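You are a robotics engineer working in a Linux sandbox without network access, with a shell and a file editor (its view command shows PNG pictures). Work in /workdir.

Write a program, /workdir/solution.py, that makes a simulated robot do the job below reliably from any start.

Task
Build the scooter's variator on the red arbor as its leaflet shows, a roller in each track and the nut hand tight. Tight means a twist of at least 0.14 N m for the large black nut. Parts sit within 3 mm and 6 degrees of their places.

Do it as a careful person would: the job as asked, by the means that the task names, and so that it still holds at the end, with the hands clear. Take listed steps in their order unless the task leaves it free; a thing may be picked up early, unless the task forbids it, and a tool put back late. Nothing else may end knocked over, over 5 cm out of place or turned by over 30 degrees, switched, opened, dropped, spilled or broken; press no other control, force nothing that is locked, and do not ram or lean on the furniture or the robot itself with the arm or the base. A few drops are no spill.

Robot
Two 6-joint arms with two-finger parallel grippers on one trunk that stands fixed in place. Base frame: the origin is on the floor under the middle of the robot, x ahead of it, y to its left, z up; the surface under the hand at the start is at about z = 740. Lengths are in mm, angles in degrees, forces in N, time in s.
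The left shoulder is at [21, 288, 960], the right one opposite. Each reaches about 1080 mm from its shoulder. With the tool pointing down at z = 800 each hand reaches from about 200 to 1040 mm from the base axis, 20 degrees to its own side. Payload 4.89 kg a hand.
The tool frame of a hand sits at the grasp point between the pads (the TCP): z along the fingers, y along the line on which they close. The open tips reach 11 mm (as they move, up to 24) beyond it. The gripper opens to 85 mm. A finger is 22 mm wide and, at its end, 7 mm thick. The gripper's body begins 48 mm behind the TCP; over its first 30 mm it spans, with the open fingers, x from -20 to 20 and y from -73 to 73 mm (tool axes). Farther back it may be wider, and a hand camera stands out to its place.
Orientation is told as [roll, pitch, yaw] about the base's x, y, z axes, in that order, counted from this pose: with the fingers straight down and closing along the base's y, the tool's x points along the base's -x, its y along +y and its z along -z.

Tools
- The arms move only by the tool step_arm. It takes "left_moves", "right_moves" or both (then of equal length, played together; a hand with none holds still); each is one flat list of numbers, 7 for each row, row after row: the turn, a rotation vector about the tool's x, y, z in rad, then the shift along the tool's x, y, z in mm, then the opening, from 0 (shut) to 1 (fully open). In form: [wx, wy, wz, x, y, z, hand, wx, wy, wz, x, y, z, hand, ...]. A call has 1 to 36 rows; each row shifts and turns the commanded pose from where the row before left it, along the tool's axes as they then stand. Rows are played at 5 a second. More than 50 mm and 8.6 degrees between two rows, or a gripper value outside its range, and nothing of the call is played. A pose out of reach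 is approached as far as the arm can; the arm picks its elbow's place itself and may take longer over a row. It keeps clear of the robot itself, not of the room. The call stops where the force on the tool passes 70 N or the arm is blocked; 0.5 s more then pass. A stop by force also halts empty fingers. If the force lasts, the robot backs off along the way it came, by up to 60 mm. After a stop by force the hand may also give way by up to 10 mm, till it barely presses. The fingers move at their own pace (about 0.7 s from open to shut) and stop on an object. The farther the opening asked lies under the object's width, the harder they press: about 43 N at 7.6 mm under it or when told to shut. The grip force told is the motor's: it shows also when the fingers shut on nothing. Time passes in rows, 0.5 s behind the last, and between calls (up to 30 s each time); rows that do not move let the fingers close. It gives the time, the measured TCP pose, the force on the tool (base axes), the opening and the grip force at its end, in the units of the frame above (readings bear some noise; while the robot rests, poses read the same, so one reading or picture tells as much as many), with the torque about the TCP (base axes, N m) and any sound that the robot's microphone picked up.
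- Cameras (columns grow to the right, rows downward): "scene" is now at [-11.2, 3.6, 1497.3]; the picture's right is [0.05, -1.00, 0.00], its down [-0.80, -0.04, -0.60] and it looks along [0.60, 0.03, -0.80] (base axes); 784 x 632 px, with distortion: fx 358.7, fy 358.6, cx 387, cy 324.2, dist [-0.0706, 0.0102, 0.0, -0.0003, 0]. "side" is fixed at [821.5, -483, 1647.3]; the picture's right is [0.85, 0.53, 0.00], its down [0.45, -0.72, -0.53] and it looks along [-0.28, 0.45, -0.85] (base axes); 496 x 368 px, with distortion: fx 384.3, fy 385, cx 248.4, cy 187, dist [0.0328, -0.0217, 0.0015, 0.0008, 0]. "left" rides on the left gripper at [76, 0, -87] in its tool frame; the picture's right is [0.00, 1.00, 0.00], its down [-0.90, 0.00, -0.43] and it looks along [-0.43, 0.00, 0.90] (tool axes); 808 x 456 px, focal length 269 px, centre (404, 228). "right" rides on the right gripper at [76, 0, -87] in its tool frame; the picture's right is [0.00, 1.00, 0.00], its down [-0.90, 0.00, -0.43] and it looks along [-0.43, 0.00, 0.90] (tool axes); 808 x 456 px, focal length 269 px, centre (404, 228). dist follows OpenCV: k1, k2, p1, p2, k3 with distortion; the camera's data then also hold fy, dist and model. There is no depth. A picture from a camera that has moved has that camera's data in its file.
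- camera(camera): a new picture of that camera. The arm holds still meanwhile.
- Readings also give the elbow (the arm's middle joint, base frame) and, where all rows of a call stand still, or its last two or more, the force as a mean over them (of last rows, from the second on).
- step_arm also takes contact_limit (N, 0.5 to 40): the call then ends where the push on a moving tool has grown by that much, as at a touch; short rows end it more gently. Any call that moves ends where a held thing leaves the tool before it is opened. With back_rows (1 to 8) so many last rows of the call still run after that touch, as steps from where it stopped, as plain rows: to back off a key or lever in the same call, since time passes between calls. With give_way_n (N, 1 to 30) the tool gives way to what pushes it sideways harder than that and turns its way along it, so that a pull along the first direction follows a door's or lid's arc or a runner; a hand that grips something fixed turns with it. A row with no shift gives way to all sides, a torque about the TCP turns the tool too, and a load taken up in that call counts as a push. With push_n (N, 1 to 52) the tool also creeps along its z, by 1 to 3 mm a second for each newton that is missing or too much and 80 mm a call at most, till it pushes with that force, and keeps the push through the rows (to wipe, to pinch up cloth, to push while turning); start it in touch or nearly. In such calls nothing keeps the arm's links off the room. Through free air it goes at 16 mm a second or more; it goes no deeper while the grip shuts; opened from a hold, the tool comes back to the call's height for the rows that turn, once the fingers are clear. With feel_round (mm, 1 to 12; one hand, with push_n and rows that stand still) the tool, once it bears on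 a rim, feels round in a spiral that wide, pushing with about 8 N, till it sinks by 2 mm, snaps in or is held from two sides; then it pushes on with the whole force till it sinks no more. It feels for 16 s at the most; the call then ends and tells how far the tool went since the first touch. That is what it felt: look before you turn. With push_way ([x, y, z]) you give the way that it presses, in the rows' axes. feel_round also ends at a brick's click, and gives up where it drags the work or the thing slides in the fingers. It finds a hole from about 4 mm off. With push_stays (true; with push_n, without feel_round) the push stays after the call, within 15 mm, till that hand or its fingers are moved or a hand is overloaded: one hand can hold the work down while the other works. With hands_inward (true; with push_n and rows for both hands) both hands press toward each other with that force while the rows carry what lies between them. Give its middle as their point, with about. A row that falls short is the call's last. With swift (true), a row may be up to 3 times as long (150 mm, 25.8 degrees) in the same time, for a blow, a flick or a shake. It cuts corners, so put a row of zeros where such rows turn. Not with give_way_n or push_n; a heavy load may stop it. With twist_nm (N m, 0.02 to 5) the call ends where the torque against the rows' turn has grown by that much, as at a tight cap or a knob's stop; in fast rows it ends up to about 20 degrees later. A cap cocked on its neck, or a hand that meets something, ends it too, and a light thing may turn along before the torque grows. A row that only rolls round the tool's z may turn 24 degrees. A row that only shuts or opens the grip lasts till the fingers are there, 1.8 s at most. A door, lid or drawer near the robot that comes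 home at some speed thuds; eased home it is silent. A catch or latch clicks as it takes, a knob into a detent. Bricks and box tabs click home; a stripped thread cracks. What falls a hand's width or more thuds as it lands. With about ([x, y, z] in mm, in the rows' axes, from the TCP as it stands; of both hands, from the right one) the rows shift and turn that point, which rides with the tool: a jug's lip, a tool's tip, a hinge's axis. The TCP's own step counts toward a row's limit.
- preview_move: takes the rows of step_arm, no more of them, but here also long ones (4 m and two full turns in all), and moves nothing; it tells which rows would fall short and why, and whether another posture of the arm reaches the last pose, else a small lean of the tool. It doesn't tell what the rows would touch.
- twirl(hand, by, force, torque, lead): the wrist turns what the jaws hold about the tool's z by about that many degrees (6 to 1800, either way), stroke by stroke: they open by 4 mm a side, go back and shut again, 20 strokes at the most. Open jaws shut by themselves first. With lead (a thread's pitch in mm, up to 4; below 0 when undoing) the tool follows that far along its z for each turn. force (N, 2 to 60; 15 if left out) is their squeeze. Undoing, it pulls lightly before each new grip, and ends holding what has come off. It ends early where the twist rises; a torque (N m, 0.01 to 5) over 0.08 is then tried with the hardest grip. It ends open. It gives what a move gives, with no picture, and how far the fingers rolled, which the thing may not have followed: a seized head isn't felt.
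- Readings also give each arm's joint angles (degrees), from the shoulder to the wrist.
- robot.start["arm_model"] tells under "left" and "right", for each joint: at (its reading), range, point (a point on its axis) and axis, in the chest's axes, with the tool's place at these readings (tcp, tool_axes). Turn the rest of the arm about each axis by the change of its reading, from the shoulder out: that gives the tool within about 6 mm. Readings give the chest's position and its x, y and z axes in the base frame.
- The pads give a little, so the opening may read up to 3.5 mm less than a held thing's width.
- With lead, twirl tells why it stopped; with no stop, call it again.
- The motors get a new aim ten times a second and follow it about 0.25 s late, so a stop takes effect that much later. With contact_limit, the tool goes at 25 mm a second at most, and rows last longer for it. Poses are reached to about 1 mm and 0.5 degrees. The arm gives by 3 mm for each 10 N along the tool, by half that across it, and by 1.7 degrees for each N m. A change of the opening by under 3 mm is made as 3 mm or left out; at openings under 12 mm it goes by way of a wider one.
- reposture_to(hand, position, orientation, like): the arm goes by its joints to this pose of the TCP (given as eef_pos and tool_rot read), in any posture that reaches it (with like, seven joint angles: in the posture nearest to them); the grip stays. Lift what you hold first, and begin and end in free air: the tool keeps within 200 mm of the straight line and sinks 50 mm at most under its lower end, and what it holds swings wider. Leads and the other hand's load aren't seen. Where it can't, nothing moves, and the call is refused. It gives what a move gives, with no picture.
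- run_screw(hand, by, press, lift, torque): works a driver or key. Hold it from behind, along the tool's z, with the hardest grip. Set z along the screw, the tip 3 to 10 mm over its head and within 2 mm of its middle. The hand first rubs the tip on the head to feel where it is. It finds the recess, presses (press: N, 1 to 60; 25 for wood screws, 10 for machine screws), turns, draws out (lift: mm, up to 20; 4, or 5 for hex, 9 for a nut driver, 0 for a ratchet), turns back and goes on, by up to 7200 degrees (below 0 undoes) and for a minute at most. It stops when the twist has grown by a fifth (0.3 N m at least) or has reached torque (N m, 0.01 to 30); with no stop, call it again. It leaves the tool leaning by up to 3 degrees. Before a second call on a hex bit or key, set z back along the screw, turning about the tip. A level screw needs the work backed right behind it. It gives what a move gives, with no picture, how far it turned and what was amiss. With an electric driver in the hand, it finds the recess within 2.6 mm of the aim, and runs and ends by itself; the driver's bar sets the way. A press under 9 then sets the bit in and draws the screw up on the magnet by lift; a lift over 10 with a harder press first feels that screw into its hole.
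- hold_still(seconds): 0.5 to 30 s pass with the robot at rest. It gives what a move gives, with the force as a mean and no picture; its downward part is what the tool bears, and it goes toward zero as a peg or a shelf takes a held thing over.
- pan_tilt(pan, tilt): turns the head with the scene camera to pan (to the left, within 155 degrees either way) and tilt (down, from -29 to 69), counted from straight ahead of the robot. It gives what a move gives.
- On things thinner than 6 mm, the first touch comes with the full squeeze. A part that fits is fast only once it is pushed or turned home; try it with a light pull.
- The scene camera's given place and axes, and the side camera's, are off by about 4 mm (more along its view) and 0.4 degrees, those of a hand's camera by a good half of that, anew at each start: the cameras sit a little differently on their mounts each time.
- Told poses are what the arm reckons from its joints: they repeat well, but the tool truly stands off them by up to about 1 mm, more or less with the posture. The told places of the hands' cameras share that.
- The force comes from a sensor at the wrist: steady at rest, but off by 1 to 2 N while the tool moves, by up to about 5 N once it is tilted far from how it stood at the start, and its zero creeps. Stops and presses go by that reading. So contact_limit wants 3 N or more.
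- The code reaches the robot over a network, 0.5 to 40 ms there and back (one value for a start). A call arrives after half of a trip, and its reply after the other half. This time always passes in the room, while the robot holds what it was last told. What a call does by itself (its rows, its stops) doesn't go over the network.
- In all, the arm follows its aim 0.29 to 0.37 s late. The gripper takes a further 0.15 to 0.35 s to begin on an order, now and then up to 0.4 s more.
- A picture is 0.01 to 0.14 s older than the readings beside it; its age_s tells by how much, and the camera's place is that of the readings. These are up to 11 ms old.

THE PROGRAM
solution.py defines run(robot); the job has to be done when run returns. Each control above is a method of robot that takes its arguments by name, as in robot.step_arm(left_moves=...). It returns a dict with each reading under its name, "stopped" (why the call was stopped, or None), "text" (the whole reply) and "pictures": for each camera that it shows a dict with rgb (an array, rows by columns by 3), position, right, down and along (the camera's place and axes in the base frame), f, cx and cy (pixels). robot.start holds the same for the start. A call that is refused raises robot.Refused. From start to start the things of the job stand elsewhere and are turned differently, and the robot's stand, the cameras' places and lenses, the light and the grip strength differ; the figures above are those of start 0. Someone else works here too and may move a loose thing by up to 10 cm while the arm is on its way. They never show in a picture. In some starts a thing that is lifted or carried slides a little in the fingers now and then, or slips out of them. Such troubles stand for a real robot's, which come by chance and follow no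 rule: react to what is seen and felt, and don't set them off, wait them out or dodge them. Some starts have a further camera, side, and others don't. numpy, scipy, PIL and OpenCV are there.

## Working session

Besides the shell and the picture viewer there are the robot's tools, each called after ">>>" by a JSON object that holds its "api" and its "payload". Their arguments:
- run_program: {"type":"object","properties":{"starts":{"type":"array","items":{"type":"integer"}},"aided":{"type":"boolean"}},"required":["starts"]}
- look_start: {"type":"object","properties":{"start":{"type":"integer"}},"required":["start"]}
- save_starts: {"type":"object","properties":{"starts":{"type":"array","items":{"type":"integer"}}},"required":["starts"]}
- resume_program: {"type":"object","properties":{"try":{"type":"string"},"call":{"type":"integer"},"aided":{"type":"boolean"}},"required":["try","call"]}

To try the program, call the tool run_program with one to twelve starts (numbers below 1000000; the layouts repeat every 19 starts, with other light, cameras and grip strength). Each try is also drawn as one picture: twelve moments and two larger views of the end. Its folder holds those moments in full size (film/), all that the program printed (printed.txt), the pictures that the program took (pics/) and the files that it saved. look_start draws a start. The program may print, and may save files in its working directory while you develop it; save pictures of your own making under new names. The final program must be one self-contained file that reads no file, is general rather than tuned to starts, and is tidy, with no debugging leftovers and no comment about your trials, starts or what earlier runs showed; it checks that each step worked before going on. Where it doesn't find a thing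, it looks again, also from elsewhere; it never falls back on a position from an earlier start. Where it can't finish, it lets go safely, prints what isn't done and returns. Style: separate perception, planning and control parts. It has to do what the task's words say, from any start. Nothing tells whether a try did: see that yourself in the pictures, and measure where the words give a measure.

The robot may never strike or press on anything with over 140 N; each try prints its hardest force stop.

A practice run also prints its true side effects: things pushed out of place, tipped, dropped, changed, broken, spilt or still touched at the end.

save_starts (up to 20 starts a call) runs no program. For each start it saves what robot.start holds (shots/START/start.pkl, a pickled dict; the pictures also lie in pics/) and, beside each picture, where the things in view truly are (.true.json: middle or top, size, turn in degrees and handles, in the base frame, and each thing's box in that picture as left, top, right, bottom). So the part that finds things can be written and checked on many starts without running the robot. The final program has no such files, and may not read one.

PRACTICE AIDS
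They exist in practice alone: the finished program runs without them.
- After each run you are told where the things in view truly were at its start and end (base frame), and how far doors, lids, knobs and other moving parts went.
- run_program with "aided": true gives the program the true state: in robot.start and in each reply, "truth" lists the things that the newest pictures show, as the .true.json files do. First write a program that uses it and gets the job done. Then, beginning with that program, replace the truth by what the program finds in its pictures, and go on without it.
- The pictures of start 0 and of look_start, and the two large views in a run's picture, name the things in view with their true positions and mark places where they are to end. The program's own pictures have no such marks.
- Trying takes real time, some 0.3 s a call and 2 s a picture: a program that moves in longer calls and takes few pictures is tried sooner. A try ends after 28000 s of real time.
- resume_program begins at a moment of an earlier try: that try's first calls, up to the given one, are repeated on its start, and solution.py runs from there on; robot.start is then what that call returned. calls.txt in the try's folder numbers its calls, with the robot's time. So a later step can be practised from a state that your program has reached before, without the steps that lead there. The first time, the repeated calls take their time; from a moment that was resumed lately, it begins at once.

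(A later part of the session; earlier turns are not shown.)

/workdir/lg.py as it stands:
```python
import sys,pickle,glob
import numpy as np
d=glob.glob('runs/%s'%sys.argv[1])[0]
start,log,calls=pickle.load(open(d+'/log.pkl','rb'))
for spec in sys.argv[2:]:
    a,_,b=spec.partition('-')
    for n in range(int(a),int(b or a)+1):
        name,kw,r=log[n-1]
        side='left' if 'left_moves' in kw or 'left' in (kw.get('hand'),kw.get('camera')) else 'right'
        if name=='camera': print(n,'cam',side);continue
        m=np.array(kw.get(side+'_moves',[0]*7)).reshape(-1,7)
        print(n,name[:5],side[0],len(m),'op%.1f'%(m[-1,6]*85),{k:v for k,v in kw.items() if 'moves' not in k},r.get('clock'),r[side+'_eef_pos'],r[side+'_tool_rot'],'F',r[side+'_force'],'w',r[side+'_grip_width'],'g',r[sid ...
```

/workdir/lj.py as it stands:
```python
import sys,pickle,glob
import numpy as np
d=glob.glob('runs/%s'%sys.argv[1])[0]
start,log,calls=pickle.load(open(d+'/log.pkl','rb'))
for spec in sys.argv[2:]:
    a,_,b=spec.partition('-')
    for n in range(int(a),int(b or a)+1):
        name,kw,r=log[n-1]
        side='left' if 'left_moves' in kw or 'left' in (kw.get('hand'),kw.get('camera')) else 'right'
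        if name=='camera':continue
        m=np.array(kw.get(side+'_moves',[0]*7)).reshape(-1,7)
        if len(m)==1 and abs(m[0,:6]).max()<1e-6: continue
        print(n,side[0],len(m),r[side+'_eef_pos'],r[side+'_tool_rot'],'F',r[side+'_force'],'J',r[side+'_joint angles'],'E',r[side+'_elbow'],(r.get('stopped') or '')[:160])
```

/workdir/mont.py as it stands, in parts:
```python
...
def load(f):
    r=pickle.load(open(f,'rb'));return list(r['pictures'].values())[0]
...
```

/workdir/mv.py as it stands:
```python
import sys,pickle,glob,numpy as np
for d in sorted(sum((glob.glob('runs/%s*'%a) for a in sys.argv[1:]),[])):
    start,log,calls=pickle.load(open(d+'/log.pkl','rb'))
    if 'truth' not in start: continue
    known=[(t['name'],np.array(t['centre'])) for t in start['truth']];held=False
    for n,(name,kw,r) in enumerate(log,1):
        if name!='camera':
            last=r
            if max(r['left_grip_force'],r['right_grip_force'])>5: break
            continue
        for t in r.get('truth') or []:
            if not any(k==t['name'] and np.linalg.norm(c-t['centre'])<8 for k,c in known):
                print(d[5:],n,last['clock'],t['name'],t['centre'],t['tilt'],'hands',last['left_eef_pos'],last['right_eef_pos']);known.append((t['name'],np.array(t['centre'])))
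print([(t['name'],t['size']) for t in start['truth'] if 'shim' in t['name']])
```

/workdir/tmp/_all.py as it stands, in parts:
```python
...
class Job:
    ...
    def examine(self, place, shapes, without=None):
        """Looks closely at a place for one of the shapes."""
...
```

```bash
cd /workdir; for r in runs/02[1-4]_*; do echo $r $(grep -h "SETBACK" $r/trace.txt | sed 's/SETBACK the //' | cut -c1-60 | head -8 | tr '\n' ';'); done
```

```text
runs/021_start0
runs/021_start1
runs/021_start13
runs/021_start2 #186 SETBACK there is no way to take the nut;#192 nut is not where it was;
runs/021_start3
runs/021_start4
runs/022_start0 #213 pulley face has slipped;
runs/022_start1 #188 pulley face has slipped;
runs/022_start13 #241 right arm did not get there;#280 right arm did not get there;#321 right arm did not get there;#340 right arm did not get there;#373 right arm did not get there;#382 right arm did not get there;#391 right arm did not get there;#400 right arm did not get there;
runs/022_start2 #156 pulley face is not where it was;#568 slide piece is not where it was;#840 slide piece could not be set ready;#969 slide piece could not be set ready;#1100 slide piece could not be set ready;#1231 slide piece could not be set ready;#1364 slide piece could not be set ready;#1494 slide piece could not be set ready;
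runs/022_start3
runs/022_start4 #306 roller is not where it was;#367 fingers did not get hold of the roller;#381 fingers did not get hold of the roller;#868 fingers did not get hold of the nut;
runs/023_start10 #306 gold washer is not where it was;
runs/023_start11 #190 pulley face has slipped;
runs/023_start14 #139 right arm did not get there;
runs/023_start5 #188 fingers did not get hold of the drive sleeve;#358 roller has slid in the fingers;#517 roller has slid in the fingers;#534 roller is not where it was;#555 roller has slid in the fingers;#585 SETBACK there is no way to take the roller;#591 SETBACK there is no way to take the roller;#597 SETBACK there is no way to take the roller;
runs/023_start6 #285 fingers did not get hold of the roller cup;#300 fingers did not get hold of the roller cup;#315 fingers did not get hold of the roller cup;#332 fingers did not get hold of the roller cup;
runs/023_start7 #158 SETBACK there is no way to take the slide piece;#165 SETBACK there is no way to take the slide piece;#172 SETBACK there is no way to take the slide piece;#179 SETBACK there is no way to take the slide piece;#186 SETBACK there is no way to take the slide piece;#193 SETBACK there is no way to take the slide piece;#200 SETBACK there is no way to take the slide piece;#207 SETBACK there is no way to take the slide piece;
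runs/023_start8
runs/023_start9
runs/024_start10
runs/024_start12
runs/024_start14 #131 right arm did not get there;#132 right arm did not get there;#133 right arm did not get there;#317 drive sleeve has slipped;#937 nut has slipped;
runs/024_start15 #261 pulley face has slipped;#433 roller cup has slipped;#492 roller cup has slipped;#761 roller has slipped;#822 right arm did not get there;#823 right arm did not get there;#867 right arm did not get there;#911 right arm did not get there;
runs/024_start16 #459 roller has slipped;
runs/024_start17
runs/024_start18
runs/024_start7 #585 slide piece is not where it was;
```

```bash
cd /workdir; grep -v "feel_down\|pinch\|in_fingers" runs/024_start14/trace.txt | sed -n 1,48p | cut -c1-200; python3 lj.py 024_start14 129-135; echo; for s in 18 10 7; do grep -c "examine.*None" runs/024_start$s/trace.txt;  grep "examine.*None" runs/024_start$s/trace.txt | cut -c1-60 | tr '\n' ' '; done
```

```text
#2 survey_table []
#59   find_fixtures  -> None [<arbor [651.5, 110.5, 811.4] y7.1 l0.0 s0.78> <arbor [652.0, 109.6, 810.4] y7.2 l0.0 s0.73> <board [723.6, -118.4, 752.2] y7.0 l0.4 s0.84> <face [489.3, 132.4, 755.6] y0.
#59 do_step [face]
#65   examine [[796.0, -33.9]] -> <shim [797.5, -33.4, 759.6] y2.3 l0.0 s0.72 ~pper shim[0.5, -0.4, -0.4] y-83 t0> 
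#74   examine [[808.7, -136.6]] -> <washer [809.3, -136.2, 759.4] y-4.5 l0.0 s0.73 ~ld washer[0.3, -1.2, -0.6] y-83 t0> 
#80   examine [[622.0, -60.0]] -> <roller [621.3, -60.2, 758.0] y7.6 l0.0 s0.71 ~er weight[0.3, -0.2, -1.0] y7 t90> 
#87   examine [[672.0, -52.0]] -> <roller [671.0, -54.2, 758.2] y7.9 l0.0 s0.68 ~er weight[0.0, -0.2, -0.8] y7 t90> 
#94   examine [[680.0, -124.0]] -> <roller [679.4, -123.5, 757.9] y7.9 l0.0 s0.70 ~er weight[0.4, -0.5, -1.1] y7 t90> 
#101   propped  -> None 
#101   examine [[688.0, -194.0]] -> None 
#108   examine [[630.0, -130.0]] -> <roller [629.9, -129.8, 758.2] y5.0 l0.0 s0.69 ~er weight[-0.1, -0.8, -0.8] y7 t90> 
#115   examine [[640.0, -200.0]] -> <roller [638.0, -199.2, 758.0] y7.8 l0.0 s0.71 ~er weight[0.0, -0.2, -1.0] y7 t90> 
#122   examine [[746.0, 14.0]] -> <piece [746.5, 15.1, 747.5] y160.6 l0.1 s0.67 ~ide piece[0.5, -0.9, -1.5] y160 t0> 
#129   examine [[812.0, 72.0]] -> <nut [811.7, 69.9, 745.7] y35.4 l0.1 s0.70> 
#131 SETBACK the right arm did not get there
#132 SETBACK the right arm did not get there
#133 SETBACK the right arm did not get there
#140   examine [[916.0, -162.0]] -> <piece [913.2, -163.2, 747.7] y-163.1 l0.0 s0.58 ~ide piece[0.2, -1.2, -1.3] y-163 t0> 
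#148   examine [[706.0, 252.0]] -> <piece [709.7, 250.9, 749.7] y14.7 l97.9 s0.52 ~ide piece[0.7, -0.1, -0.3] y-41 t90> 
#155   examine [[560.0, -174.0]] -> <sleeve [559.6, -170.6, 754.7] y0.0 l0.1 s0.61 ~ve sleeve[-0.4, 0.4, -0.3] y112 t0> 
#162   propped  -> None 
#162   examine [[688.0, -194.0]] -> None 
#170   propped  -> None 
#170   examine [[734.0, -508.0]] -> None 
#178   propped  -> None 
#178   examine [[674.0, -560.0]] -> None 
#178   examine [[974.0, -718.0]] -> None 
#178 survey_table []
#225   examine [[684.0, -162.0]] -> <roller [684.1, -162.3, 758.1] y4.0 l0.0 s0.73 ~er weight[0.1, -1.3, -0.9] y5 t90> 
#232   examine [[489.3, 132.4, 755.6]] -> <face [489.9, 132.3, 756.2] y-1.4 l0.1 s0.86 ~lley face[-0.1, 0.3, -0.8] y77 t0> 
#232 pick [{l [489.9, 132.3, 790.9, -17.4, -0.0] w30/44 c0.0 f0}]
#250   check_hold  -> [0.4 0.0] <face [651.4, 110.6, 908.1] y-32.8 l0.0 s0.77 ~lley face[0.4, -0.4, 0.1] y100 t0>
#261   read_stack  -> [] [<face [652.1, 110.5, 792.5] y-172.9 l0.1 s0.80 ~lley face[0.1, 0.5, -0.5] y100 t0>]
#261 do_step [shim]
#268   examine [[797.5, -33.4, 759.6]] -> <shim [797.0, -33.2, 760.0] y0.2 l0.1 s0.71 ~pper shim[-0.0, -0.2, -0.0] y-83 t0> 
#268 pick [{l [797.0, -33.2, 780.0, -27.5, 0.1] w30/40 c0.9 f0}]
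#283   check_hold  -> [0.2 0.0] <shim [652.1, 110.8, 891.2] y57.3 l0.1 s0.73 ~pper shim[0.1, -0.2, -0.8] y-91 t0>
#294   read_stack  -> [] [<shim [651.6, 110.3, 810.1] y-172.9 l0.9 s0.77 ~pper shim[-0.4, -0.7, -0.9] y-89 t0>]
#294 do_step [sleeve]
#301   examine [[559.6, -170.6, 754.7]] -> <sleeve [559.9, -170.9, 753.7] y0.0 l1.9 s0.70 ~ve sleeve[-0.1, 0.1, -1.3] y112 t0> 
#301 pick [{r [560.6, -170.7, 774.7, 16.4, 1.9] w23/37 c0.0 f0}]
#316   STOP stopped in row 5 (right hand): the held thing left the tool; the commanded pose is now the measured one
#317 SETBACK the drive sleeve has slipped
#324   read_stack  -> [] []
#336   read_stack  -> [] []
#336   stray_on_stack  -> None 
#336 survey_table []
#382   propped  -> None 
130 r 1 [812.1, 72.4, 822.8] [-0.2, 0.0, -15.0] F [-0.7, -0.3, 0.0] J [24.7, 70.2, 0.0, 25.6, 95.6, 90.1, 39.6] E [420.0, -247.0, 1104.1] 
131 r 36 [864.2, -49.2, 979.2] [0.3, -0.2, -22.4] F [-0.8, 0.5, -0.4] J [16.0, 70.0, 0.0, 3.0, 73.3, 89.9, 38.4] E [442.0, -303.1, 1106.0] 
132 r 19 [867.9, -62.1, 988.5] [0.4, -0.4, -23.4] F [-0.6, 0.5, 1.2] J [15.1, 70.2, 0.0, 1.1, 71.8, 89.9, 38.5] E [444.1, -309.1, 1104.0] 
133 r 17 [884.0, -99.7, 994.2] [0.8, -0.8, -25.7] F [-0.8, 0.4, 0.4] J [12.5, 69.0, 0.0, 2.9, 73.0, 89.9, 38.2] E [445.9, -327.1, 1113.1] 
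134 r 15 [917.4, -160.7, 807.5] [0.6, -0.4, -29.5] F [-1.2, -0.4, 1.1] J [8.2, 68.8, 0.0, 30.9, 100.3, 89.8, 37.7] E [451.2, -357.0, 1114.2] 

19
#115   examine [[824.0, 76.0]] -> None  #129   examine [[808.0, -146.0]] -> None  #151   examine [[694.0, -344.0]] -> None  #159   examine [[842.0, -466.0]] -> None  #167   examine [[776.0, -466.0]] -> None  #175   examine [[640.0, -410.0]] -> None  #183   examine [[636.0, -348.0]] -> None  #191   examine [[700.0, -406.0]] -> None  #239   examine [[824.0, 76.0]] -> None  #253   examine [[676.0, 38.0]] -> None  #260   examine [[638.0, 64.0]] -> None  #267   examine [[886.0, -134.0]] -> None  #274   examine [[908.0, -472.0]] -> None  #283   examine [[800.0, -760.0]] -> None  #292   examine [[710.0, -576.0]] -> None  #779   examine [[793.5, -83.2]] -> None  #786   examine [[616.0, 8.0]] -> None  #795   examine [[872.0, 286.0]] -> None  #805   examine [[888.0, 290.0]] -> None  8
#143   examine [[728.0, -280.0]] -> None  #157   examine [[676.0, 52.0]] -> None  #165   examine [[626.0, 46.0]] -> None  #172   examine [[598.0, 38.0]] -> None  #179   examine [[650.0, -380.0]] -> None  #187   examine [[592.0, -384.0]] -> None  #195   examine [[592.0, -446.0]] -> None  #203   examine [[794.0, -494.0]] -> None  2
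#585   examine [[743.8, -14.9, 749.2]] -> None  #717   examine [[728.5, -182.9]] -> None  
```

```bash
cd /workdir; cat > vain.py <<'E'
import sys,glob,re,pickle,numpy as np
for d in sorted(sum((glob.glob('runs/%s*'%a) for a in sys.argv[1:]),[])):
    start,log,calls=pickle.load(open(d+'/log.pkl','rb'))
    o=[]
    for l in open(d+'/trace.txt'):
        m=re.match(r'#(\d+)\s+examine \[(\[.*?\])\] -> None',l)
        if m:
            n=int(m.group(1));p=np.array(eval(m.group(2)))[:2]
            while log[n-1][0]!='camera': n-=1
            ts=[t for t in log[n-1][2].get('truth') or [] if np.linalg.norm(np.array(t['centre'])[:2]-p)<22]
            if ts: o.append('#%s %s: '%(m.group(1),p.round())+', '.join('%s %s t%d'%(t['name'][-10:],np.round(t['centre']).astype(int).tolist(),t['tilt']) for t in ts))
    if o: print(d[5:],*o,sep='\n  ')
E
python3 vain.py 024; grep -v "feel_down\|pinch\|in_fingers\|propped" runs/024_start18/trace.txt | sed -n 3,48p | cut -c1-150; grep -v "feel_down\|pinch\|in_fingers\|propped" runs/024_start10/trace.txt | sed -n 12,28p | cut -c1-150
```

```text
024_start18
  #115 [824.  76.]: lide piece [824, 77, 749] t0
  #239 [824.  76.]: lide piece [824, 77, 749] t0
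#59 do_step [face]
#65   examine [[793.5, -83.2]] -> <shim [793.5, -83.6, 760.3] y-0.1 l0.1 s0.74 ~pper shim[-0.5, -0.6, 0.3] y-85 t0> 
#74   examine [[801.6, -186.4]] -> <washer [801.8, -185.9, 760.3] y-4.7 l0.0 s0.76 ~ld washer[-0.2, 0.1, 0.3] y-85 t0> 
#80   examine [[668.0, -98.0]] -> <roller [667.2, -98.1, 758.7] y3.8 l0.0 s0.73 ~er weight[0.2, -0.1, -0.3] y5 t90> 
#87   examine [[618.0, -102.0]] -> <roller [617.2, -102.2, 759.1] y3.8 l0.0 s0.71 ~er weight[0.2, -0.2, 0.1] y5 t90> 
#94   examine [[624.0, -174.0]] -> <roller [623.0, -171.9, 759.0] y4.6 l0.0 s0.67 ~er weight[0.0, 0.1, 0.0] y5 t90> 
#101   examine [[674.0, -170.0]] -> <roller [672.6, -168.2, 758.9] y4.2 l0.0 s0.68 ~er weight[-0.4, -0.2, -0.1] y5 t90> 
#108   examine [[678.0, -238.0]] -> <roller [678.2, -237.9, 759.0] y2.7 l0.0 s0.70 ~er weight[0.2, 0.1, 0.0] y5 t90> 
#115   examine [[630.0, -240.0]] -> <roller [628.2, -242.1, 759.2] y3.7 l0.0 s0.69 ~er weight[0.2, -0.1, 0.2] y5 t90> 
#115   examine [[824.0, 76.0]] -> None 
#122   examine [[572.0, -254.0]] -> <piece [572.7, -253.3, 748.4] y103.9 l0.0 s0.59 ~ide piece[0.7, -0.3, -0.6] y104 t0> 
#129   examine [[808.0, -146.0]] -> None 
#136   examine [[806.0, 6.0]] -> <sleeve [804.1, 0.9, 753.8] y2.6 l0.0 s0.65 ~ve sleeve[0.1, -0.1, -1.2] y51 t0> 
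#143   examine [[496.0, -184.0]] -> <nut [495.4, -183.1, 746.0] y22.4 l0.1 s0.70> 
#151   examine [[694.0, -344.0]] -> None 
#159   examine [[842.0, -466.0]] -> None 
#167   examine [[776.0, -466.0]] -> None 
#175   examine [[640.0, -410.0]] -> None 
#183   examine [[636.0, -348.0]] -> None 
#191   examine [[700.0, -406.0]] -> None 
#191 survey_table []
#239   examine [[752.0, -132.0]] -> <piece [749.3, -131.9, 758.9] y-54.5 l0.0 s0.55 ~ide piece[0.3, 0.1, -0.1] y-54 t0> 
#239   examine [[824.0, 76.0]] -> None 
#246   examine [[674.0, 82.0]] -> <nut [666.2, 72.6, 759.6] y0.2 l89.9 s0.47> 
#253   examine [[676.0, 38.0]] -> None 
#260   examine [[638.0, 64.0]] -> None 
#267   examine [[886.0, -134.0]] -> None 
#274   examine [[908.0, -472.0]] -> None 
#283   examine [[800.0, -760.0]] -> None 
#292   examine [[710.0, -576.0]] -> None 
#299   examine [[662.9, 193.9, 757.1]] -> <face [663.0, 194.5, 756.4] y-0.8 l0.1 s0.87 ~lley face[0.0, -0.5, -0.6] y95 t0> 
#299 pick [{l [663.1, 194.6, 791.1, -9.3, 0.0] w30/44 c0.0 f0}]
#313   check_hold  -> [0.3 0.0] <face [662.2, 59.4, 906.6] y143.2 l0.2 s0.84 ~lley face[0.2, -0.6, -0.4] y96 t0>
#324   read_stack  -> [] [<face [662.5, 59.7, 792.3] y-176.0 l0.2 s0.82 ~lley face[-0.5, -0.3, -0.7] y96 t0>]
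#324 do_step [shim]
#331   examine [[793.5, -83.6, 760.3]] -> <shim [793.8, -84.1, 759.2] y-4.8 l0.0 s0.74 ~pper shim[-0.2, -1.1, -0.8] y-85 t0> 
#331 pick [{l [793.8, -84.1, 779.3, -23.0, 0.0] w30/40 c1.3 f0}]
#345   check_hold  -> [0.3 0.0] <shim [663.9, 61.0, 890.9] y132.9 l0.1 s0.72 ~pper shim[-0.1, -0.0, -1.1] y-85 t0>
#355   read_stack  -> [] [<shim [662.7, 59.7, 810.6] y-176.7 l0.8 s0.71 ~pper shim[-0.3, -0.3, -0.4] y-83 t0>]
#355 do_step [sleeve]
#362   examine [[804.1, 0.9, 753.8]] -> <sleeve [803.4, 0.8, 754.3] y-0.0 l0.2 s0.73 ~ve sleeve[-0.6, -0.2, -0.7] y51 t0> 
#362 pick [{l [803.4, 0.7, 775.3, -18.2, 0.0] w23/37 c0.0 f0}]
#376   check_hold  -> [0.4 0.0] <sleeve [662.9, 60.3, 905.1] y-6.9 l0.2 s0.63 ~ve sleeve[-0.1, -0.7, -0.9] y51 t1>
#388   read_stack  -> [] [<sleeve [662.6, 59.2, 824.8] y-176.7 l0.8 s0.68 ~ve sleeve[-0.4, -0.8, -2.2] y51 t0>]
#388 do_step [cup]
#394   examine [[605.3, 457.6, 758.9]] -> <cup [605.4, 458.1, 760.0] y60.6 l0.0 s0.64 ~oller cup[0.4, -0.9, -0.0] y-89 t0> 
#121   examine [[412.0, -22.0]] -> <piece [411.2, -25.7, 748.2] y-132.1 l0.1 s0.61 ~ide piece[0.2, 0.3, -0.8] y-133 t0> 
#129   examine [[838.0, -210.0]] -> <piece [836.5, -211.7, 748.0] y177.3 l0.0 s0.54 ~ide piece[0.5, 0.3, -1.0] y177 t0> 
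#137   examine [[908.0, -204.0]] -> <sleeve [901.6, -204.2, 754.5] y-0.5 l0.0 s0.61 ~ve sleeve[-0.4, -0.2, -0.5] y61 t0> 
#143   examine [[728.0, -280.0]] -> None 
#150   examine [[474.0, -222.0]] -> <nut [474.7, -224.4, 745.7] y43.3 l0.1 s0.68> 
#157   examine [[676.0, 52.0]] -> None 
#165   examine [[626.0, 46.0]] -> None 
#172   examine [[598.0, 38.0]] -> None 
#179   examine [[650.0, -380.0]] -> None 
#187   examine [[592.0, -384.0]] -> None 
#195   examine [[592.0, -446.0]] -> None 
#203   examine [[794.0, -494.0]] -> None 
#203 survey_table []
#250   examine [[692.0, -226.0]] -> <piece [691.9, -227.2, 757.9] y175.0 l0.0 s0.59 ~ide piece[-0.1, -0.2, -1.1] y175 t0> 
#257   examine [[735.8, 57.3, 758.1]] -> <face [736.9, 56.9, 756.1] y-1.4 l0.3 s0.79 ~lley face[-0.1, -0.1, -0.9] y114 t0> 
#257 pick [{r [737.1, 56.9, 790.8, 25.3, 0.2] w30/44 c0.4 f0}]
#273   check_hold  -> [0.3 0.0] <face [617.1, 21.7, 906.5] y83.1 l0.1 s0.79 ~lley face[0.1, -0.3, -0.5] y90 t0>
```

```bash
cd /workdir; python3 lg.py 024_start14 312-317 933-937; python3 lg.py 024_start16 455-459;python3 lg.py 022_start0 211-212;python3 lg.py 022_start1 186-187;python3 lg.py 023_start11 188-189; grep -v "feel_down\|pinch\|in_fingers\|propped" runs/024_start14/trace.txt | awk -F'[# ]' '($2>335 && $2<480) || $2>930' | cut -c1-170;  grep -v "feel_down\|pinch\|in_fingers\|propped" runs/024_start16/trace.txt | awk -F'[# ]' '($2>458 && $2<580)' | cut -c1-170
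```

```text
312 step_ r 3 op14.6 {} 505.8 [559.6, -169.9, 774.6] [-0.4, 1.7, -5.9] F [-1.7, -0.3, 1.3] w 22.0 g 30.8  
313 step_ r 1 op14.6 {} 506.7 [559.6, -169.9, 774.6] [-0.4, 1.7, -5.9] F [-2.0, -0.1, 1.3] w 22.0 g 31.4  
314 cam right
315 step_ r 2 op14.6 {} 507.9 [559.9, -170.0, 794.3] [-0.4, 1.7, -5.9] F [-1.7, -0.3, -0.5] w 22.0 g 31.7  
316 step_ r 15 op14.6 {} 509.3 [580.0, -108.3, 842.2] [-0.9, 1.0, 3.5] F [-1.1, -0.2, 0.4] w 14.9 g 0.1 stopped in row 5 (right hand): the held thing left the tool; the commanded pose is now the 
317 step_ r 3 op14.6 {} 510.6 [580.1, -107.9, 842.2] [-0.7, 0.9, 3.5] F [-1.0, -0.5, -0.2] w 14.9 g 0.1  
933 step_ r 1 op11.0 {} 1459.2 [812.1, 69.7, 765.9] [0.1, -0.3, 35.0] F [-1.5, -0.2, 1.5] w 18.9 g 25.0  
934 cam right
935 step_ r 2 op11.0 {} 1460.4 [812.3, 69.5, 785.3] [0.1, -0.3, 35.0] F [-1.3, 0.8, 0.5] w 18.9 g 24.4  
936 step_ r 18 op11.0 {} 1462.0 [785.0, 76.3, 853.9] [0.0, -0.4, 33.9] F [-1.4, 0.0, 0.7] w 10.5 g 0.1 stopped in row 6 (right hand): the held thing left the tool; the commanded pose is now the 
937 step_ r 3 op11.0 {} 1463.3 [785.0, 76.3, 853.9] [0.0, -0.4, 33.9] F [-1.2, 0.1, 1.0] w 10.5 g 0.1  
455 step_ r 1 op6.0 {} 712.6 [557.6, -335.1, 783.0] [0.0, 0.0, 0.6] F [-0.2, 0.4, 0.7] w 14.0 g 18.0  
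456 cam right
457 step_ r 2 op6.0 {} 713.7 [557.1, -335.3, 802.8] [0.0, 0.0, 0.6] F [0.0, 0.5, -0.3] w 14.0 g 17.9  
458 step_ r 17 op6.0 {} 716.8 [597.4, -103.9, 907.9] [0.0, -0.1, 76.0] F [-0.1, -0.2, 0.1] w 6.5 g 0.0 stopped in row 13 (right hand): the held thing left the tool; the commanded pose is now th 
459 step_ r 3 op6.0 {} 718.1 [597.5, -103.8, 907.9] [0.0, -0.2, 75.9] F [0.0, -0.2, 0.0] w 6.5 g 0.1  
211 cam right
212 step_ r 2 op21.5 {} 298.9 [428.1, 73.1, 810.6] [0.0, 0.0, 44.3] F [0.2, 0.4, -0.5] w 19.2 g 0.0 stopped in row 2 (right hand): the held thing left the tool; the commanded pose is now the 
186 cam right
187 step_ r 2 op21.5 {} 267.5 [518.4, 94.5, 811.2] [-0.1, 0.0, 41.6] F [-0.6, -0.1, 0.1] w 22.1 g 0.0 stopped in row 2 (right hand): the held thing left the tool; the commanded pose is now the 
188 step_ l 2 op21.5 {} 283.0 [586.5, 146.6, 810.4] [-0.1, -0.1, -10.6] F [-0.5, 0.0, -2.3] w 28.8 g 24.3  
189 step_ l 13 op21.5 {} 284.4 [596.8, 125.4, 893.8] [-0.1, -0.3, -12.1] F [-0.5, 0.1, -0.4] w 21.6 g 0.1 stopped in row 5 (left hand): the held thing left the tool; the commanded pose is now the  
#336   read_stack  -> [] []
#336   stray_on_stack  -> None 
#336 survey_table []
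#382   examine [[796.0, -33.9]] -> None 
#390   examine [[578.0, -190.0]] -> <sleeve [577.0, -190.5, 749.9] y40.3 l87.1 s0.50 ~ve sleeve[-0.0, -0.5, -1.1] y39 t90> 
#396   examine [[577.0, -190.5, 749.9]] -> <sleeve [577.0, -190.9, 750.6] y39.4 l89.9 s0.51 ~ve sleeve[0.0, -0.9, -0.4] y39 t90> 
#396 pick [{r [569.4, -181.5, 767.8, -50.6, -35.0] w23/37 c0.3 f90}]
#408 put_down [90]
#419   examine [[493.9, -198.0, 754.0]] -> <sleeve [493.7, -197.9, 754.0] y0.0 l0.2 s0.75 ~ve sleeve[-0.3, 0.1, -1.0] y32 t180> 
#419 pick [{r [493.7, -197.9, 775.0, 6.9, 0.1] w23/37 c0.0 f0}]
#434   check_hold  -> [1.9 1.3] <sleeve [651.7, 108.5, 902.9] y176.8 l1.2 s0.63 ~ve sleeve[-0.3, -1.5, 0.9] y60 t180>
#449   read_stack  -> [] [<sleeve [652.0, 110.0, 824.1] y-172.9 l0.6 s0.67 ~ve sleeve[-0.0, -1.0, -2.9] y50 t180>]
#449 do_step [cup]
#456   examine [[829.5, 436.5, 760.3]] -> <cup [829.8, 436.2, 760.1] y45.7 l0.1 s0.62 ~oller cup[-0.2, 0.2, 0.1] y16 t0> 
#456 pick [{l [829.8, 436.1, 784.9, -14.3, -0.0] w36/46 c0.0 f0}]
#470   check_hold  -> [0.1 0.0] <cup [650.9, 110.4, 911.0] y67.0 l0.1 s0.74 ~oller cup[-0.1, 0.4, 0.0] y37 t0>
#936   STOP stopped in row 6 (right hand): the held thing left the tool; the commanded pose is now the measured one
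#937 SETBACK the nut has slipped
#944   read_stack  -> [] []
#956   read_stack  -> [] []
#956   stray_on_stack  -> None 
#956 survey_table []
#1004   examine [[808.7, -136.6]] -> None 
#1010   examine [[824.0, 64.0]] -> <nut [825.9, 62.0, 746.0] y23.0 l0.1 s0.66> 
#1016   examine [[825.9, 62.0, 746.0]] -> <nut [825.8, 61.9, 746.0] y22.2 l0.1 s0.68> 
#1016 pick [{r [825.7, 61.9, 767.1, 22.2, -0.1] w19/33 c0.4 f0}]
#1031   check_hold  -> [0.1 0.0] <nut [651.2, 110.3, 895.4] y36.7 l0.2 s0.65>
#1038   twirl [900] ->  [652.1, 110.3, 898.1, 37.3, -0.4, -0.7] 900.0
#1039   twirl [900] ->  [651.6, 110.2, 896.1, 37.7, -0.9, -1.3] 900.0
#1040   STOP the twist at the wrist rose to the torque asked for
#1040   twirl [900] -> the twist at the wrist rose to the torque asked for [651.6, 109.9, 894.9, 39.7, -1.2, -1.2] 341.0
#1048   read_stack  -> [] [<nut [652.0, 109.6, 870.2] y157.7 l0.5 s0.66 ~ld washer[1.0, -0.4, 6.2] y-76 t0>]
#459 SETBACK the roller has slipped
#465   read_stack  -> [] [<roller [579.2, -41.8, 830.1] y-150.5 l1.1 s0.47 ~er weight[0.2, 0.2, -0.9] y-149 t90> <roller [629.7, -40.8, 829.7] y-26.6 l0.9 s0.48 ~er weigh
#477   read_stack  -> [] [<roller [579.1, -41.9, 830.0] y-147.3 l4.4 s0.53 ~er weight[0.1, 0.1, -1.0] y-149 t90> <roller [629.8, -41.0, 829.6] y-27.9 l1.1 s0.54 ~er weigh
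#477   stray_on_stack  -> None 
#477 survey_table []
#523   examine [[296.0, -86.0]] -> <roller [296.7, -85.1, 749.0] y163.3 l0.0 s0.67 ~er weight[-0.3, -0.1, 0.0] y-19 t90> 
#529   examine [[296.7, -85.1, 749.0]] -> <roller [296.7, -85.4, 749.1] y159.4 l0.0 s0.68 ~er weight[-0.3, -0.4, 0.1] y-19 t90> 
#529 pick [{l [296.7, -85.4, 773.7, -20.6, 0.0] w14/28 c0.6 f0}]
#543   check_hold  -> [0.0 0.0] <roller [604.6, -58.5, 855.3] y-88.7 l0.1 s0.66 ~er weight[-0.4, -0.5, 0.3] y-90 t91>
#554   read_stack  -> [] [<roller [580.7, -45.2, 830.4] y-148.7 l1.7 s0.52 ~er weight[-0.3, -0.2, -0.6] y-147 t90> <roller [607.3, -58.8, 830.4] y-88.5 l1.1 s0.60 ~er wei
#554 do_step [plate]
#560   examine [[668.2, 133.8, 746.3]] -> <plate [669.1, 133.8, 745.7] y40.5 l0.3 s0.70 ~amp plate[0.1, -1.2, -0.3] y10 t0> 
#560 pick [{l [669.1, 133.7, 768.1, -9.5, 0.0] w26/40 c0.0 f0}]
#573   check_hold  -> [0.4 0.0] <plate [603.6, -30.1, 896.8] y63.3 l0.1 s0.63 ~amp plate[-0.4, -1.1, -0.2] y34 t0>
```

```bash
cd /workdir; cat x_ring.py; ls runs | tr '\n' ' '
```

```text
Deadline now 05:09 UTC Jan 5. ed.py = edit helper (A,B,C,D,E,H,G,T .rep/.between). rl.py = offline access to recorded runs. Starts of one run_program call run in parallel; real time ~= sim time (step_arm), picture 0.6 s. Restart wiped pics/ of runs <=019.
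019 (aided): start13 complete; start0 washer slipped onto board, couldn't regrip; start1 rollers 'do not go in'.
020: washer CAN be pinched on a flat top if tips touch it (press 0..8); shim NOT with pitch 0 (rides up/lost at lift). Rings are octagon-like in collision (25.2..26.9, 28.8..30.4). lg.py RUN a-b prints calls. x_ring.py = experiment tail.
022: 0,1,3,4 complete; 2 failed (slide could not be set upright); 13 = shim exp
022: shim on flat can't be pinched at any pitch (pad collision = box +-11, tip+0.4). Undo twirl stop: 'it has come off its thread and is still held'. Face slipped twice when gripped ~10deg off hub's corners -> regrip on flats.
Mover: once per run in ~half the starts, any loose thing (mv.py RUN lists). t20.py = flip grasp test. Ideas not done: shim recovery by dragging to a board corner / table edge.
023: 6,8,9,11 complete; 5 (rollers put down side by side), 7 (slide on base no grasp), 10 (shim not recognised), 14 (96N force stop in find_fixtures) failed

_build=Job.build
def build(self):
    c=self.hand.robot.start['truth'][0]['centre']
    if c[:2]==[519,95]:
        _build(self)
        hand=self.hand;nut=self.stack.parts[NUT][0]
        g=mounting_grasps(nut,[hand.arm],self.terrain(nut))[0]
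        self.travel(shifted(g.pose,30*UP),opening=g.opening);hand.feel_down(g.pose[2])
        for k in range(4):
            r=hand.twirl(-900,force=20,lead=-1.75,torque=1.0);note('RES',r,hand.width,hand.reply[hand.side+'_grip_force'],hand.reply['text'][-500:])
            if hand.reply[hand.side+'_grip_force']>4: break
        hand.opening=11;hand.rise(30);note('RES',hand.width,hand.reply[hand.side+'_grip_force']);hand.look()
        return
    if c[:2]!=[571,137]: return _build(self)
    self.park(); self.hand=self.hands['left']; self.find_fixtures()
    self.add_small_parts()
    for shape in (SHIM,):
        self.take(shape); thing=self.put_down()
        for pitch,press,d,ax in [(p,*o) for p in(8,20,35,55) for o in((1,-4.5,9),(3,-4.5,9),(3,-4.5,12),(7,-4.5,11),(3,-8,11))]+[(0,14,-4.5,0),(0,14,-9,0)]:
            try:
                thing=self.inspected(thing)
                hand=self.use('right');w=30.6
                goal=with_tips_at(np.array([*thing.place[:2],TABLE]),w+5,0,pitch)
                X=tool_axes(goal)[:,0];X=X*-np.sign(X[2]+1e-9)
                goal=shifted(goal,-X*ax)
                self.travel(shifted(goal,20*UP),opening=w+5);hand.line_up(shifted(goal,8*UP))
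                hand.feel_down(goal[2]-6,step=1.0,limit=3)
                st=lambda:'z%.1f F%.1f w%.1f g%.1f'%(hand.pose[2]-goal[2],hand.reply['right_force'][2],hand.width,hand.reply['right_grip_force'])
                hand.play([shifted(hand.aim,-press*UP)])
                s=[st()]
                hand.set_fingers(w+d);s.append(st())
                try:
                    hand.move(at_height(hand.aim,goal[2]+15),1.5);s.append(st())
                    hand.move(shifted(hand.aim,[0,60,0]),30);hand.move(shifted(hand.aim,[0,-60,0]),30);s.append(st())
                except Setback: s.append('X'+st())
                hand.look()
                tr=[(t['centre'],t['tilt']) for t in TRUTH['now'] if shape.name[-4:] in t['name']]
                note('RES',pitch,press,d,ax,' | '.join(s),tr)
                if hand.reply['right_grip_force']>2: hand.move(at_height(hand.aim,goal[2]+1.5),4)
                hand.set_fingers(w+12);hand.rise(30)
            except Setback as e:
                if not any(t.shape is shape for t in self.loose): self.search()
                thing=next(t for t in self.loose if t.shape is shape)
Job.build=build
002_start0 003_start0 004_start0 005_start0 005_start14 005_start3 005_start8 006_start1 006_start13 006_start2 006_start5 006_start9 007_start0 008_start0 009_start0 010_start0 011_start0 012_start0 013_start0 014_start0 015_start0 016_start0 017_start0 018_start1 019_start0 019_start1 019_start13 020_start1 020_start13 021_start0 021_start1 021_start13 021_start2 021_start3 021_start4 022_start0 022_start1 022_start13 022_start2 022_start3 022_start4 023_start10 023_start11 023_start14 023_start5 023_start6 023_start7 023_start8 023_start9 024_start10 024_start12 024_start14 024_start15 024_start16 024_start17 024_start18 024_start7 
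```

```bash
cd /workdir; grep RES runs/020_start*/trace.txt runs/022_start13/trace.txt | cut -d: -f2 | cut -c1-220; python3 mv.py 02 2>&1 | tail -30
```

```text
#185 RES gold washer 0 (-4,) z763.6 F0.5 w34.0 g0.1 | z764.0 F2.3 w26.9 g17.7 | z777.8 F0.1 w26.9 g17.5 | z777.8 F-0.3 w26.9 g17.5 [([847.0, -431.0, 755.0], 0)]
#205 RES gold washer 2 (-4,) z763.4 F3.7 w34.0 g0.1 | z764.0 F5.5 w26.9 g16.0 | z776.9 F-1.3 w26.9 g13.8 | z776.1 F-0.5 w26.9 g14.4 [([847.0, -431.0, 753.0], 0)]
#226 RES gold washer 4 (-4,) z763.5 F7.7 w34.4 g0.5 | z764.0 F8.8 w26.9 g14.2 | z774.4 F-0.5 w26.9 g14.4 | z774.2 F-0.7 w26.9 g14.2 [([847.0, -432.0, 752.0], 0)]
#247 RES gold washer 0 (1.5, -1.6) z763.5 F0.0 w33.2 g0.0 | z763.9 F1.3 w28.3 g0.3 | z764.2 F2.0 w26.9 g17.7 | z777.6 F-0.5 w26.9 g17.6 | z777.6 F-1.2 w26.9 g17.7 [([847.0, -431.0, 755.0], 0)]
#268 RES gold washer 2 (1.5, -1.6) z763.4 F4.1 w34.0 g0.1 | z763.9 F4.4 w27.5 g0.1 | z764.0 F5.4 w26.5 g14.9 | z776.0 F-0.3 w26.5 g14.9 | z776.1 F-0.6 w26.5 g15.2 [([846.0, -430.0, 753.0], 0)]
#289 RES gold washer 4 (1.5, -1.6) z763.5 F8.5 w34.0 g0.1 | z764.0 F8.5 w28.3 g0.0 | z764.0 F9.9 w26.5 g14.6 | z774.1 F-0.6 w26.5 g14.1 | z774.2 F-0.3 w26.5 g14.4 [([846.0, -431.0, 751.0], 0)]
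#311 RES gold washer 2 (1, -2.5) z763.5 F4.3 w34.0 g0.4 | z764.2 F5.4 w27.5 g0.2 | z764.3 F6.1 w26.5 g14.3 | z776.1 F-1.2 w26.5 g15.1 | z776.8 F-1.2 w26.5 g14.3 [([846.0, -432.0, 754.0], 0)]
#334 RES gold washer 2 (2, -1) z763.6 F3.4 w34.0 g0.1 | z764.2 F4.7 w27.5 g0.0 | X | z764.3 F0.1 w26.5 g2.0 | z777.6 F-0.1 w26.5 g2.0 | z777.5 F-0.1 w26.5 g1.8 [([846.0, -431.0, 755.0], 0)]
#355 RES gold washer 8 (1.5, -1.6) z761.8 F11.2 w41.6 g1.4 | X | z764.4 F0.3 w26.5 g1.7 | z764.4 F1.7 w26.5 g26.0 | z777.1 F-1.1 w26.5 g26.4 | z776.9 F-0.9 w26.5 g26.4 [([847.0, -432.0, 754.0], 0)]
#376 RES gold washer 8 (-4,) z763.6 F15.4 w34.0 g1.6 | z764.2 F17.3 w26.5 g18.2 | z770.4 F-0.9 w26.5 g17.3 | z770.1 F-1.3 w26.5 g17.9 [([847.0, -432.0, 747.0], 0)]
#414 RES copper shim 0 (-4,) z763.1 F1.2 w38.0 g0.0 | z766.1 F6.1 w23.5 g1.5 | X [([766.0, -104.0, 741.0], 0)]
#433 RES copper shim 2 (-4,) z763.1 F3.0 w38.0 g0.1 | z764.0 F4.6 w30.4 g7.7 | X [([766.0, -105.0, 741.0], 0)]
#452 RES copper shim 4 (-4,) z763.3 F7.7 w38.0 g0.2 | z764.9 F11.6 w28.8 g15.7 | X [([766.0, -104.0, 741.0], 0)]
#473 RES copper shim 0 (1.5, -1.6) z763.4 F0.9 w37.6 g0.0 | z764.1 F1.6 w31.5 g0.0 | X | z764.6 F1.5 w30.0 g1.1 | z777.4 F-1.6 w29.2 g0.1 | z776.9 F0.0 w29.2 g0.1 [([766.0, -104.0, 741.0], 0)]
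#493 RES copper shim 2 (1.5, -1.6) z762.8 F4.5 w38.4 g0.8 | z763.8 F5.2 w32.3 g0.1 | X | z765.9 F1.3 w28.3 g0.1 | z776.1 F-0.4 w28.3 g0.0 | z776.8 F-0.6 w28.3 g0.0 [([766.0, -106.0, 741.0], 0)]
#512 RES copper shim 4 (1.5, -1.6) z763.0 F8.2 w38.4 g0.0 | z763.6 F9.6 w32.3 g0.3 | z765.2 F11.4 w30.9 g1.1 | X [([766.0, -106.0, 741.0], 0)]
#534 RES copper shim 2 (1, -2.5) z763.0 F3.7 w38.0 g0.1 | z763.7 F5.5 w31.9 g0.0 | X | z765.7 F2.2 w28.8 g0.1 | z777.2 F-0.2 w28.8 g0.0 | z776.9 F-0.5 w28.8 g0.0 [([766.0, -107.0, 741.0], 0)]
#552 RES copper shim 2 (2, -1) z763.1 F4.3 w37.6 g0.9 | z764.1 F4.9 w30.4 g4.4 | z766.4 F9.4 w19.9 g0.5 | X [([766.0, -108.0, 741.0], 0)]
#572 RES copper shim 8 (1.5, -1.6) z762.9 F15.8 w38.9 g2.1 | z764.0 F11.9 w30.4 g0.1 | z764.1 F17.3 w30.0 g25.8 | X [([766.0, -108.0, 741.0], 0)]
#589 RES copper shim 8 (-4,) z761.4 F13.2 w46.0 g2.3 | z763.9 F16.4 w30.4 g17.5 | X [([766.0, -108.0, 741.0], 0)]
#189 RES 8 1 -4.5 9 z0.6 F2.2 w35.9 g0.1 | z3.4 F0.5 w25.2 g0.0 | z13.7 F-1.3 w26.0 g0.1 | z13.6 F0.8 w26.0 g0.2 [([766.0, -104.0, 741.0], 0)]
#208 RES 8 3 -4.5 9 z0.7 F6.4 w35.9 g0.0 | z3.4 F0.8 w26.0 g0.1 | z14.4 F0.0 w26.0 g0.1 | z14.7 F-0.1 w26.0 g0.1 [([765.0, -105.0, 741.0], 0)]
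#227 RES 8 3 -4.5 12 z0.3 F6.2 w36.3 g0.0 | z2.7 F1.7 w26.0 g0.1 | z14.5 F0.1 w26.0 g0.2 | z14.3 F0.2 w26.0 g0.0 [([767.0, -107.0, 741.0], 0)]
#243 RES 8 7 -4.5 11 z0.5 F14.0 w35.9 g1.6 | z0.9 F14.6 w30.0 g16.4 | Xz3.8 F-0.2 w34.0 g0.0 [([767.0, -107.0, 741.0], 0)]
#263 RES 8 3 -8 11 z0.7 F6.8 w35.7 g0.0 | z3.3 F1.2 w22.9 g0.1 | z15.4 F-0.4 w22.9 g0.0 | z15.7 F-1.2 w22.9 g0.1 [([767.0, -107.0, 741.0], 0)]
#282 RES 20 1 -4.5 9 z1.2 F2.9 w35.7 g0.0 | z3.6 F7.2 w22.9 g1.3 | Xz6.1 F-0.6 w26.0 g0.0 [([766.0, -106.0, 741.0], 0)]
#305 RES 20 3 -4.5 9 z1.1 F7.0 w35.7 g0.0 | z3.6 F1.7 w25.6 g0.1 | z13.9 F-0.6 w25.6 g0.1 | z14.2 F-0.2 w25.6 g0.0 [([765.0, -103.0, 741.0], 0)]
#323 RES 20 3 -4.5 12 z0.0 F6.6 w35.7 g0.0 | z2.6 F11.8 w22.5 g2.6 | Xz5.2 F0.1 w22.9 g0.0 [([765.0, -103.0, 741.0], 0)]
#342 RES 20 7 -4.5 11 z0.5 F16.1 w36.3 g1.8 | z1.0 F16.8 w28.8 g17.6 | Xz3.2 F0.3 w26.0 g0.0 [([765.0, -101.0, 741.0], 0)]
#362 RES 20 3 -8 11 z0.5 F6.8 w36.3 g0.4 | z3.4 F1.9 w20.4 g0.1 | z15.0 F0.0 w23.1 g0.0 | z14.5 F-0.3 w23.1 g0.0 [([765.0, -100.0, 741.0], 0)]
#465 RES 0 14 -4.5 0 z-2.4 F21.5 w48.7 g6.7 | z1.2 F27.6 w29.6 g15.7 | Xz3.8 F-0.9 w26.5 g0.1 [([766.0, -99.0, 741.0], 0)]
#484 RES 0 14 -9 0 z-2.1 F21.9 w47.7 g6.6 | z1.3 F28.5 w28.3 g13.9 | Xz3.8 F0.0 w19.1 g0.1 [([765.0, -96.0, 741.0], 0)]
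022_start13 153 207.6 cream slide piece [472.0, -436.0, 749.0] 0 hands [428.3, 519.5, 1099.5] [764.8, -189.0, 830.8]
022_start2 153 246.9 vaned pulley face [555.0, 249.0, 757.0] 0 hands [573.6, 160.2, 806.2] [430.3, -519.7, 1099.0]
022_start4 89 125.2 blue roller weight [587.0, -226.0, 759.0] 90 hands [428.3, 519.3, 1100.6] [588.7, -250.3, 816.3]
024_start10 140 220.9 cream slide piece [692.0, -227.0, 759.0] 0 hands [427.6, 519.0, 1098.6] [728.0, -279.2, 814.9]
024_start14 98 152.9 blue roller weight [684.0, -161.0, 759.0] 90 hands [429.6, 520.0, 1101.0] [688.7, -194.4, 814.5]
024_start15 77 123.8 blue roller weight [634.0, -160.0, 759.0] 90 hands [429.7, 520.1, 1098.8] [634.0, -130.6, 815.3]
024_start18 126 191.9 cream slide piece [749.0, -132.0, 759.0] 0 hands [430.6, 520.7, 1098.0] [807.8, -146.7, 817.7]
[('wide copper shim', [31.0, 31.0, 2.0])]
```

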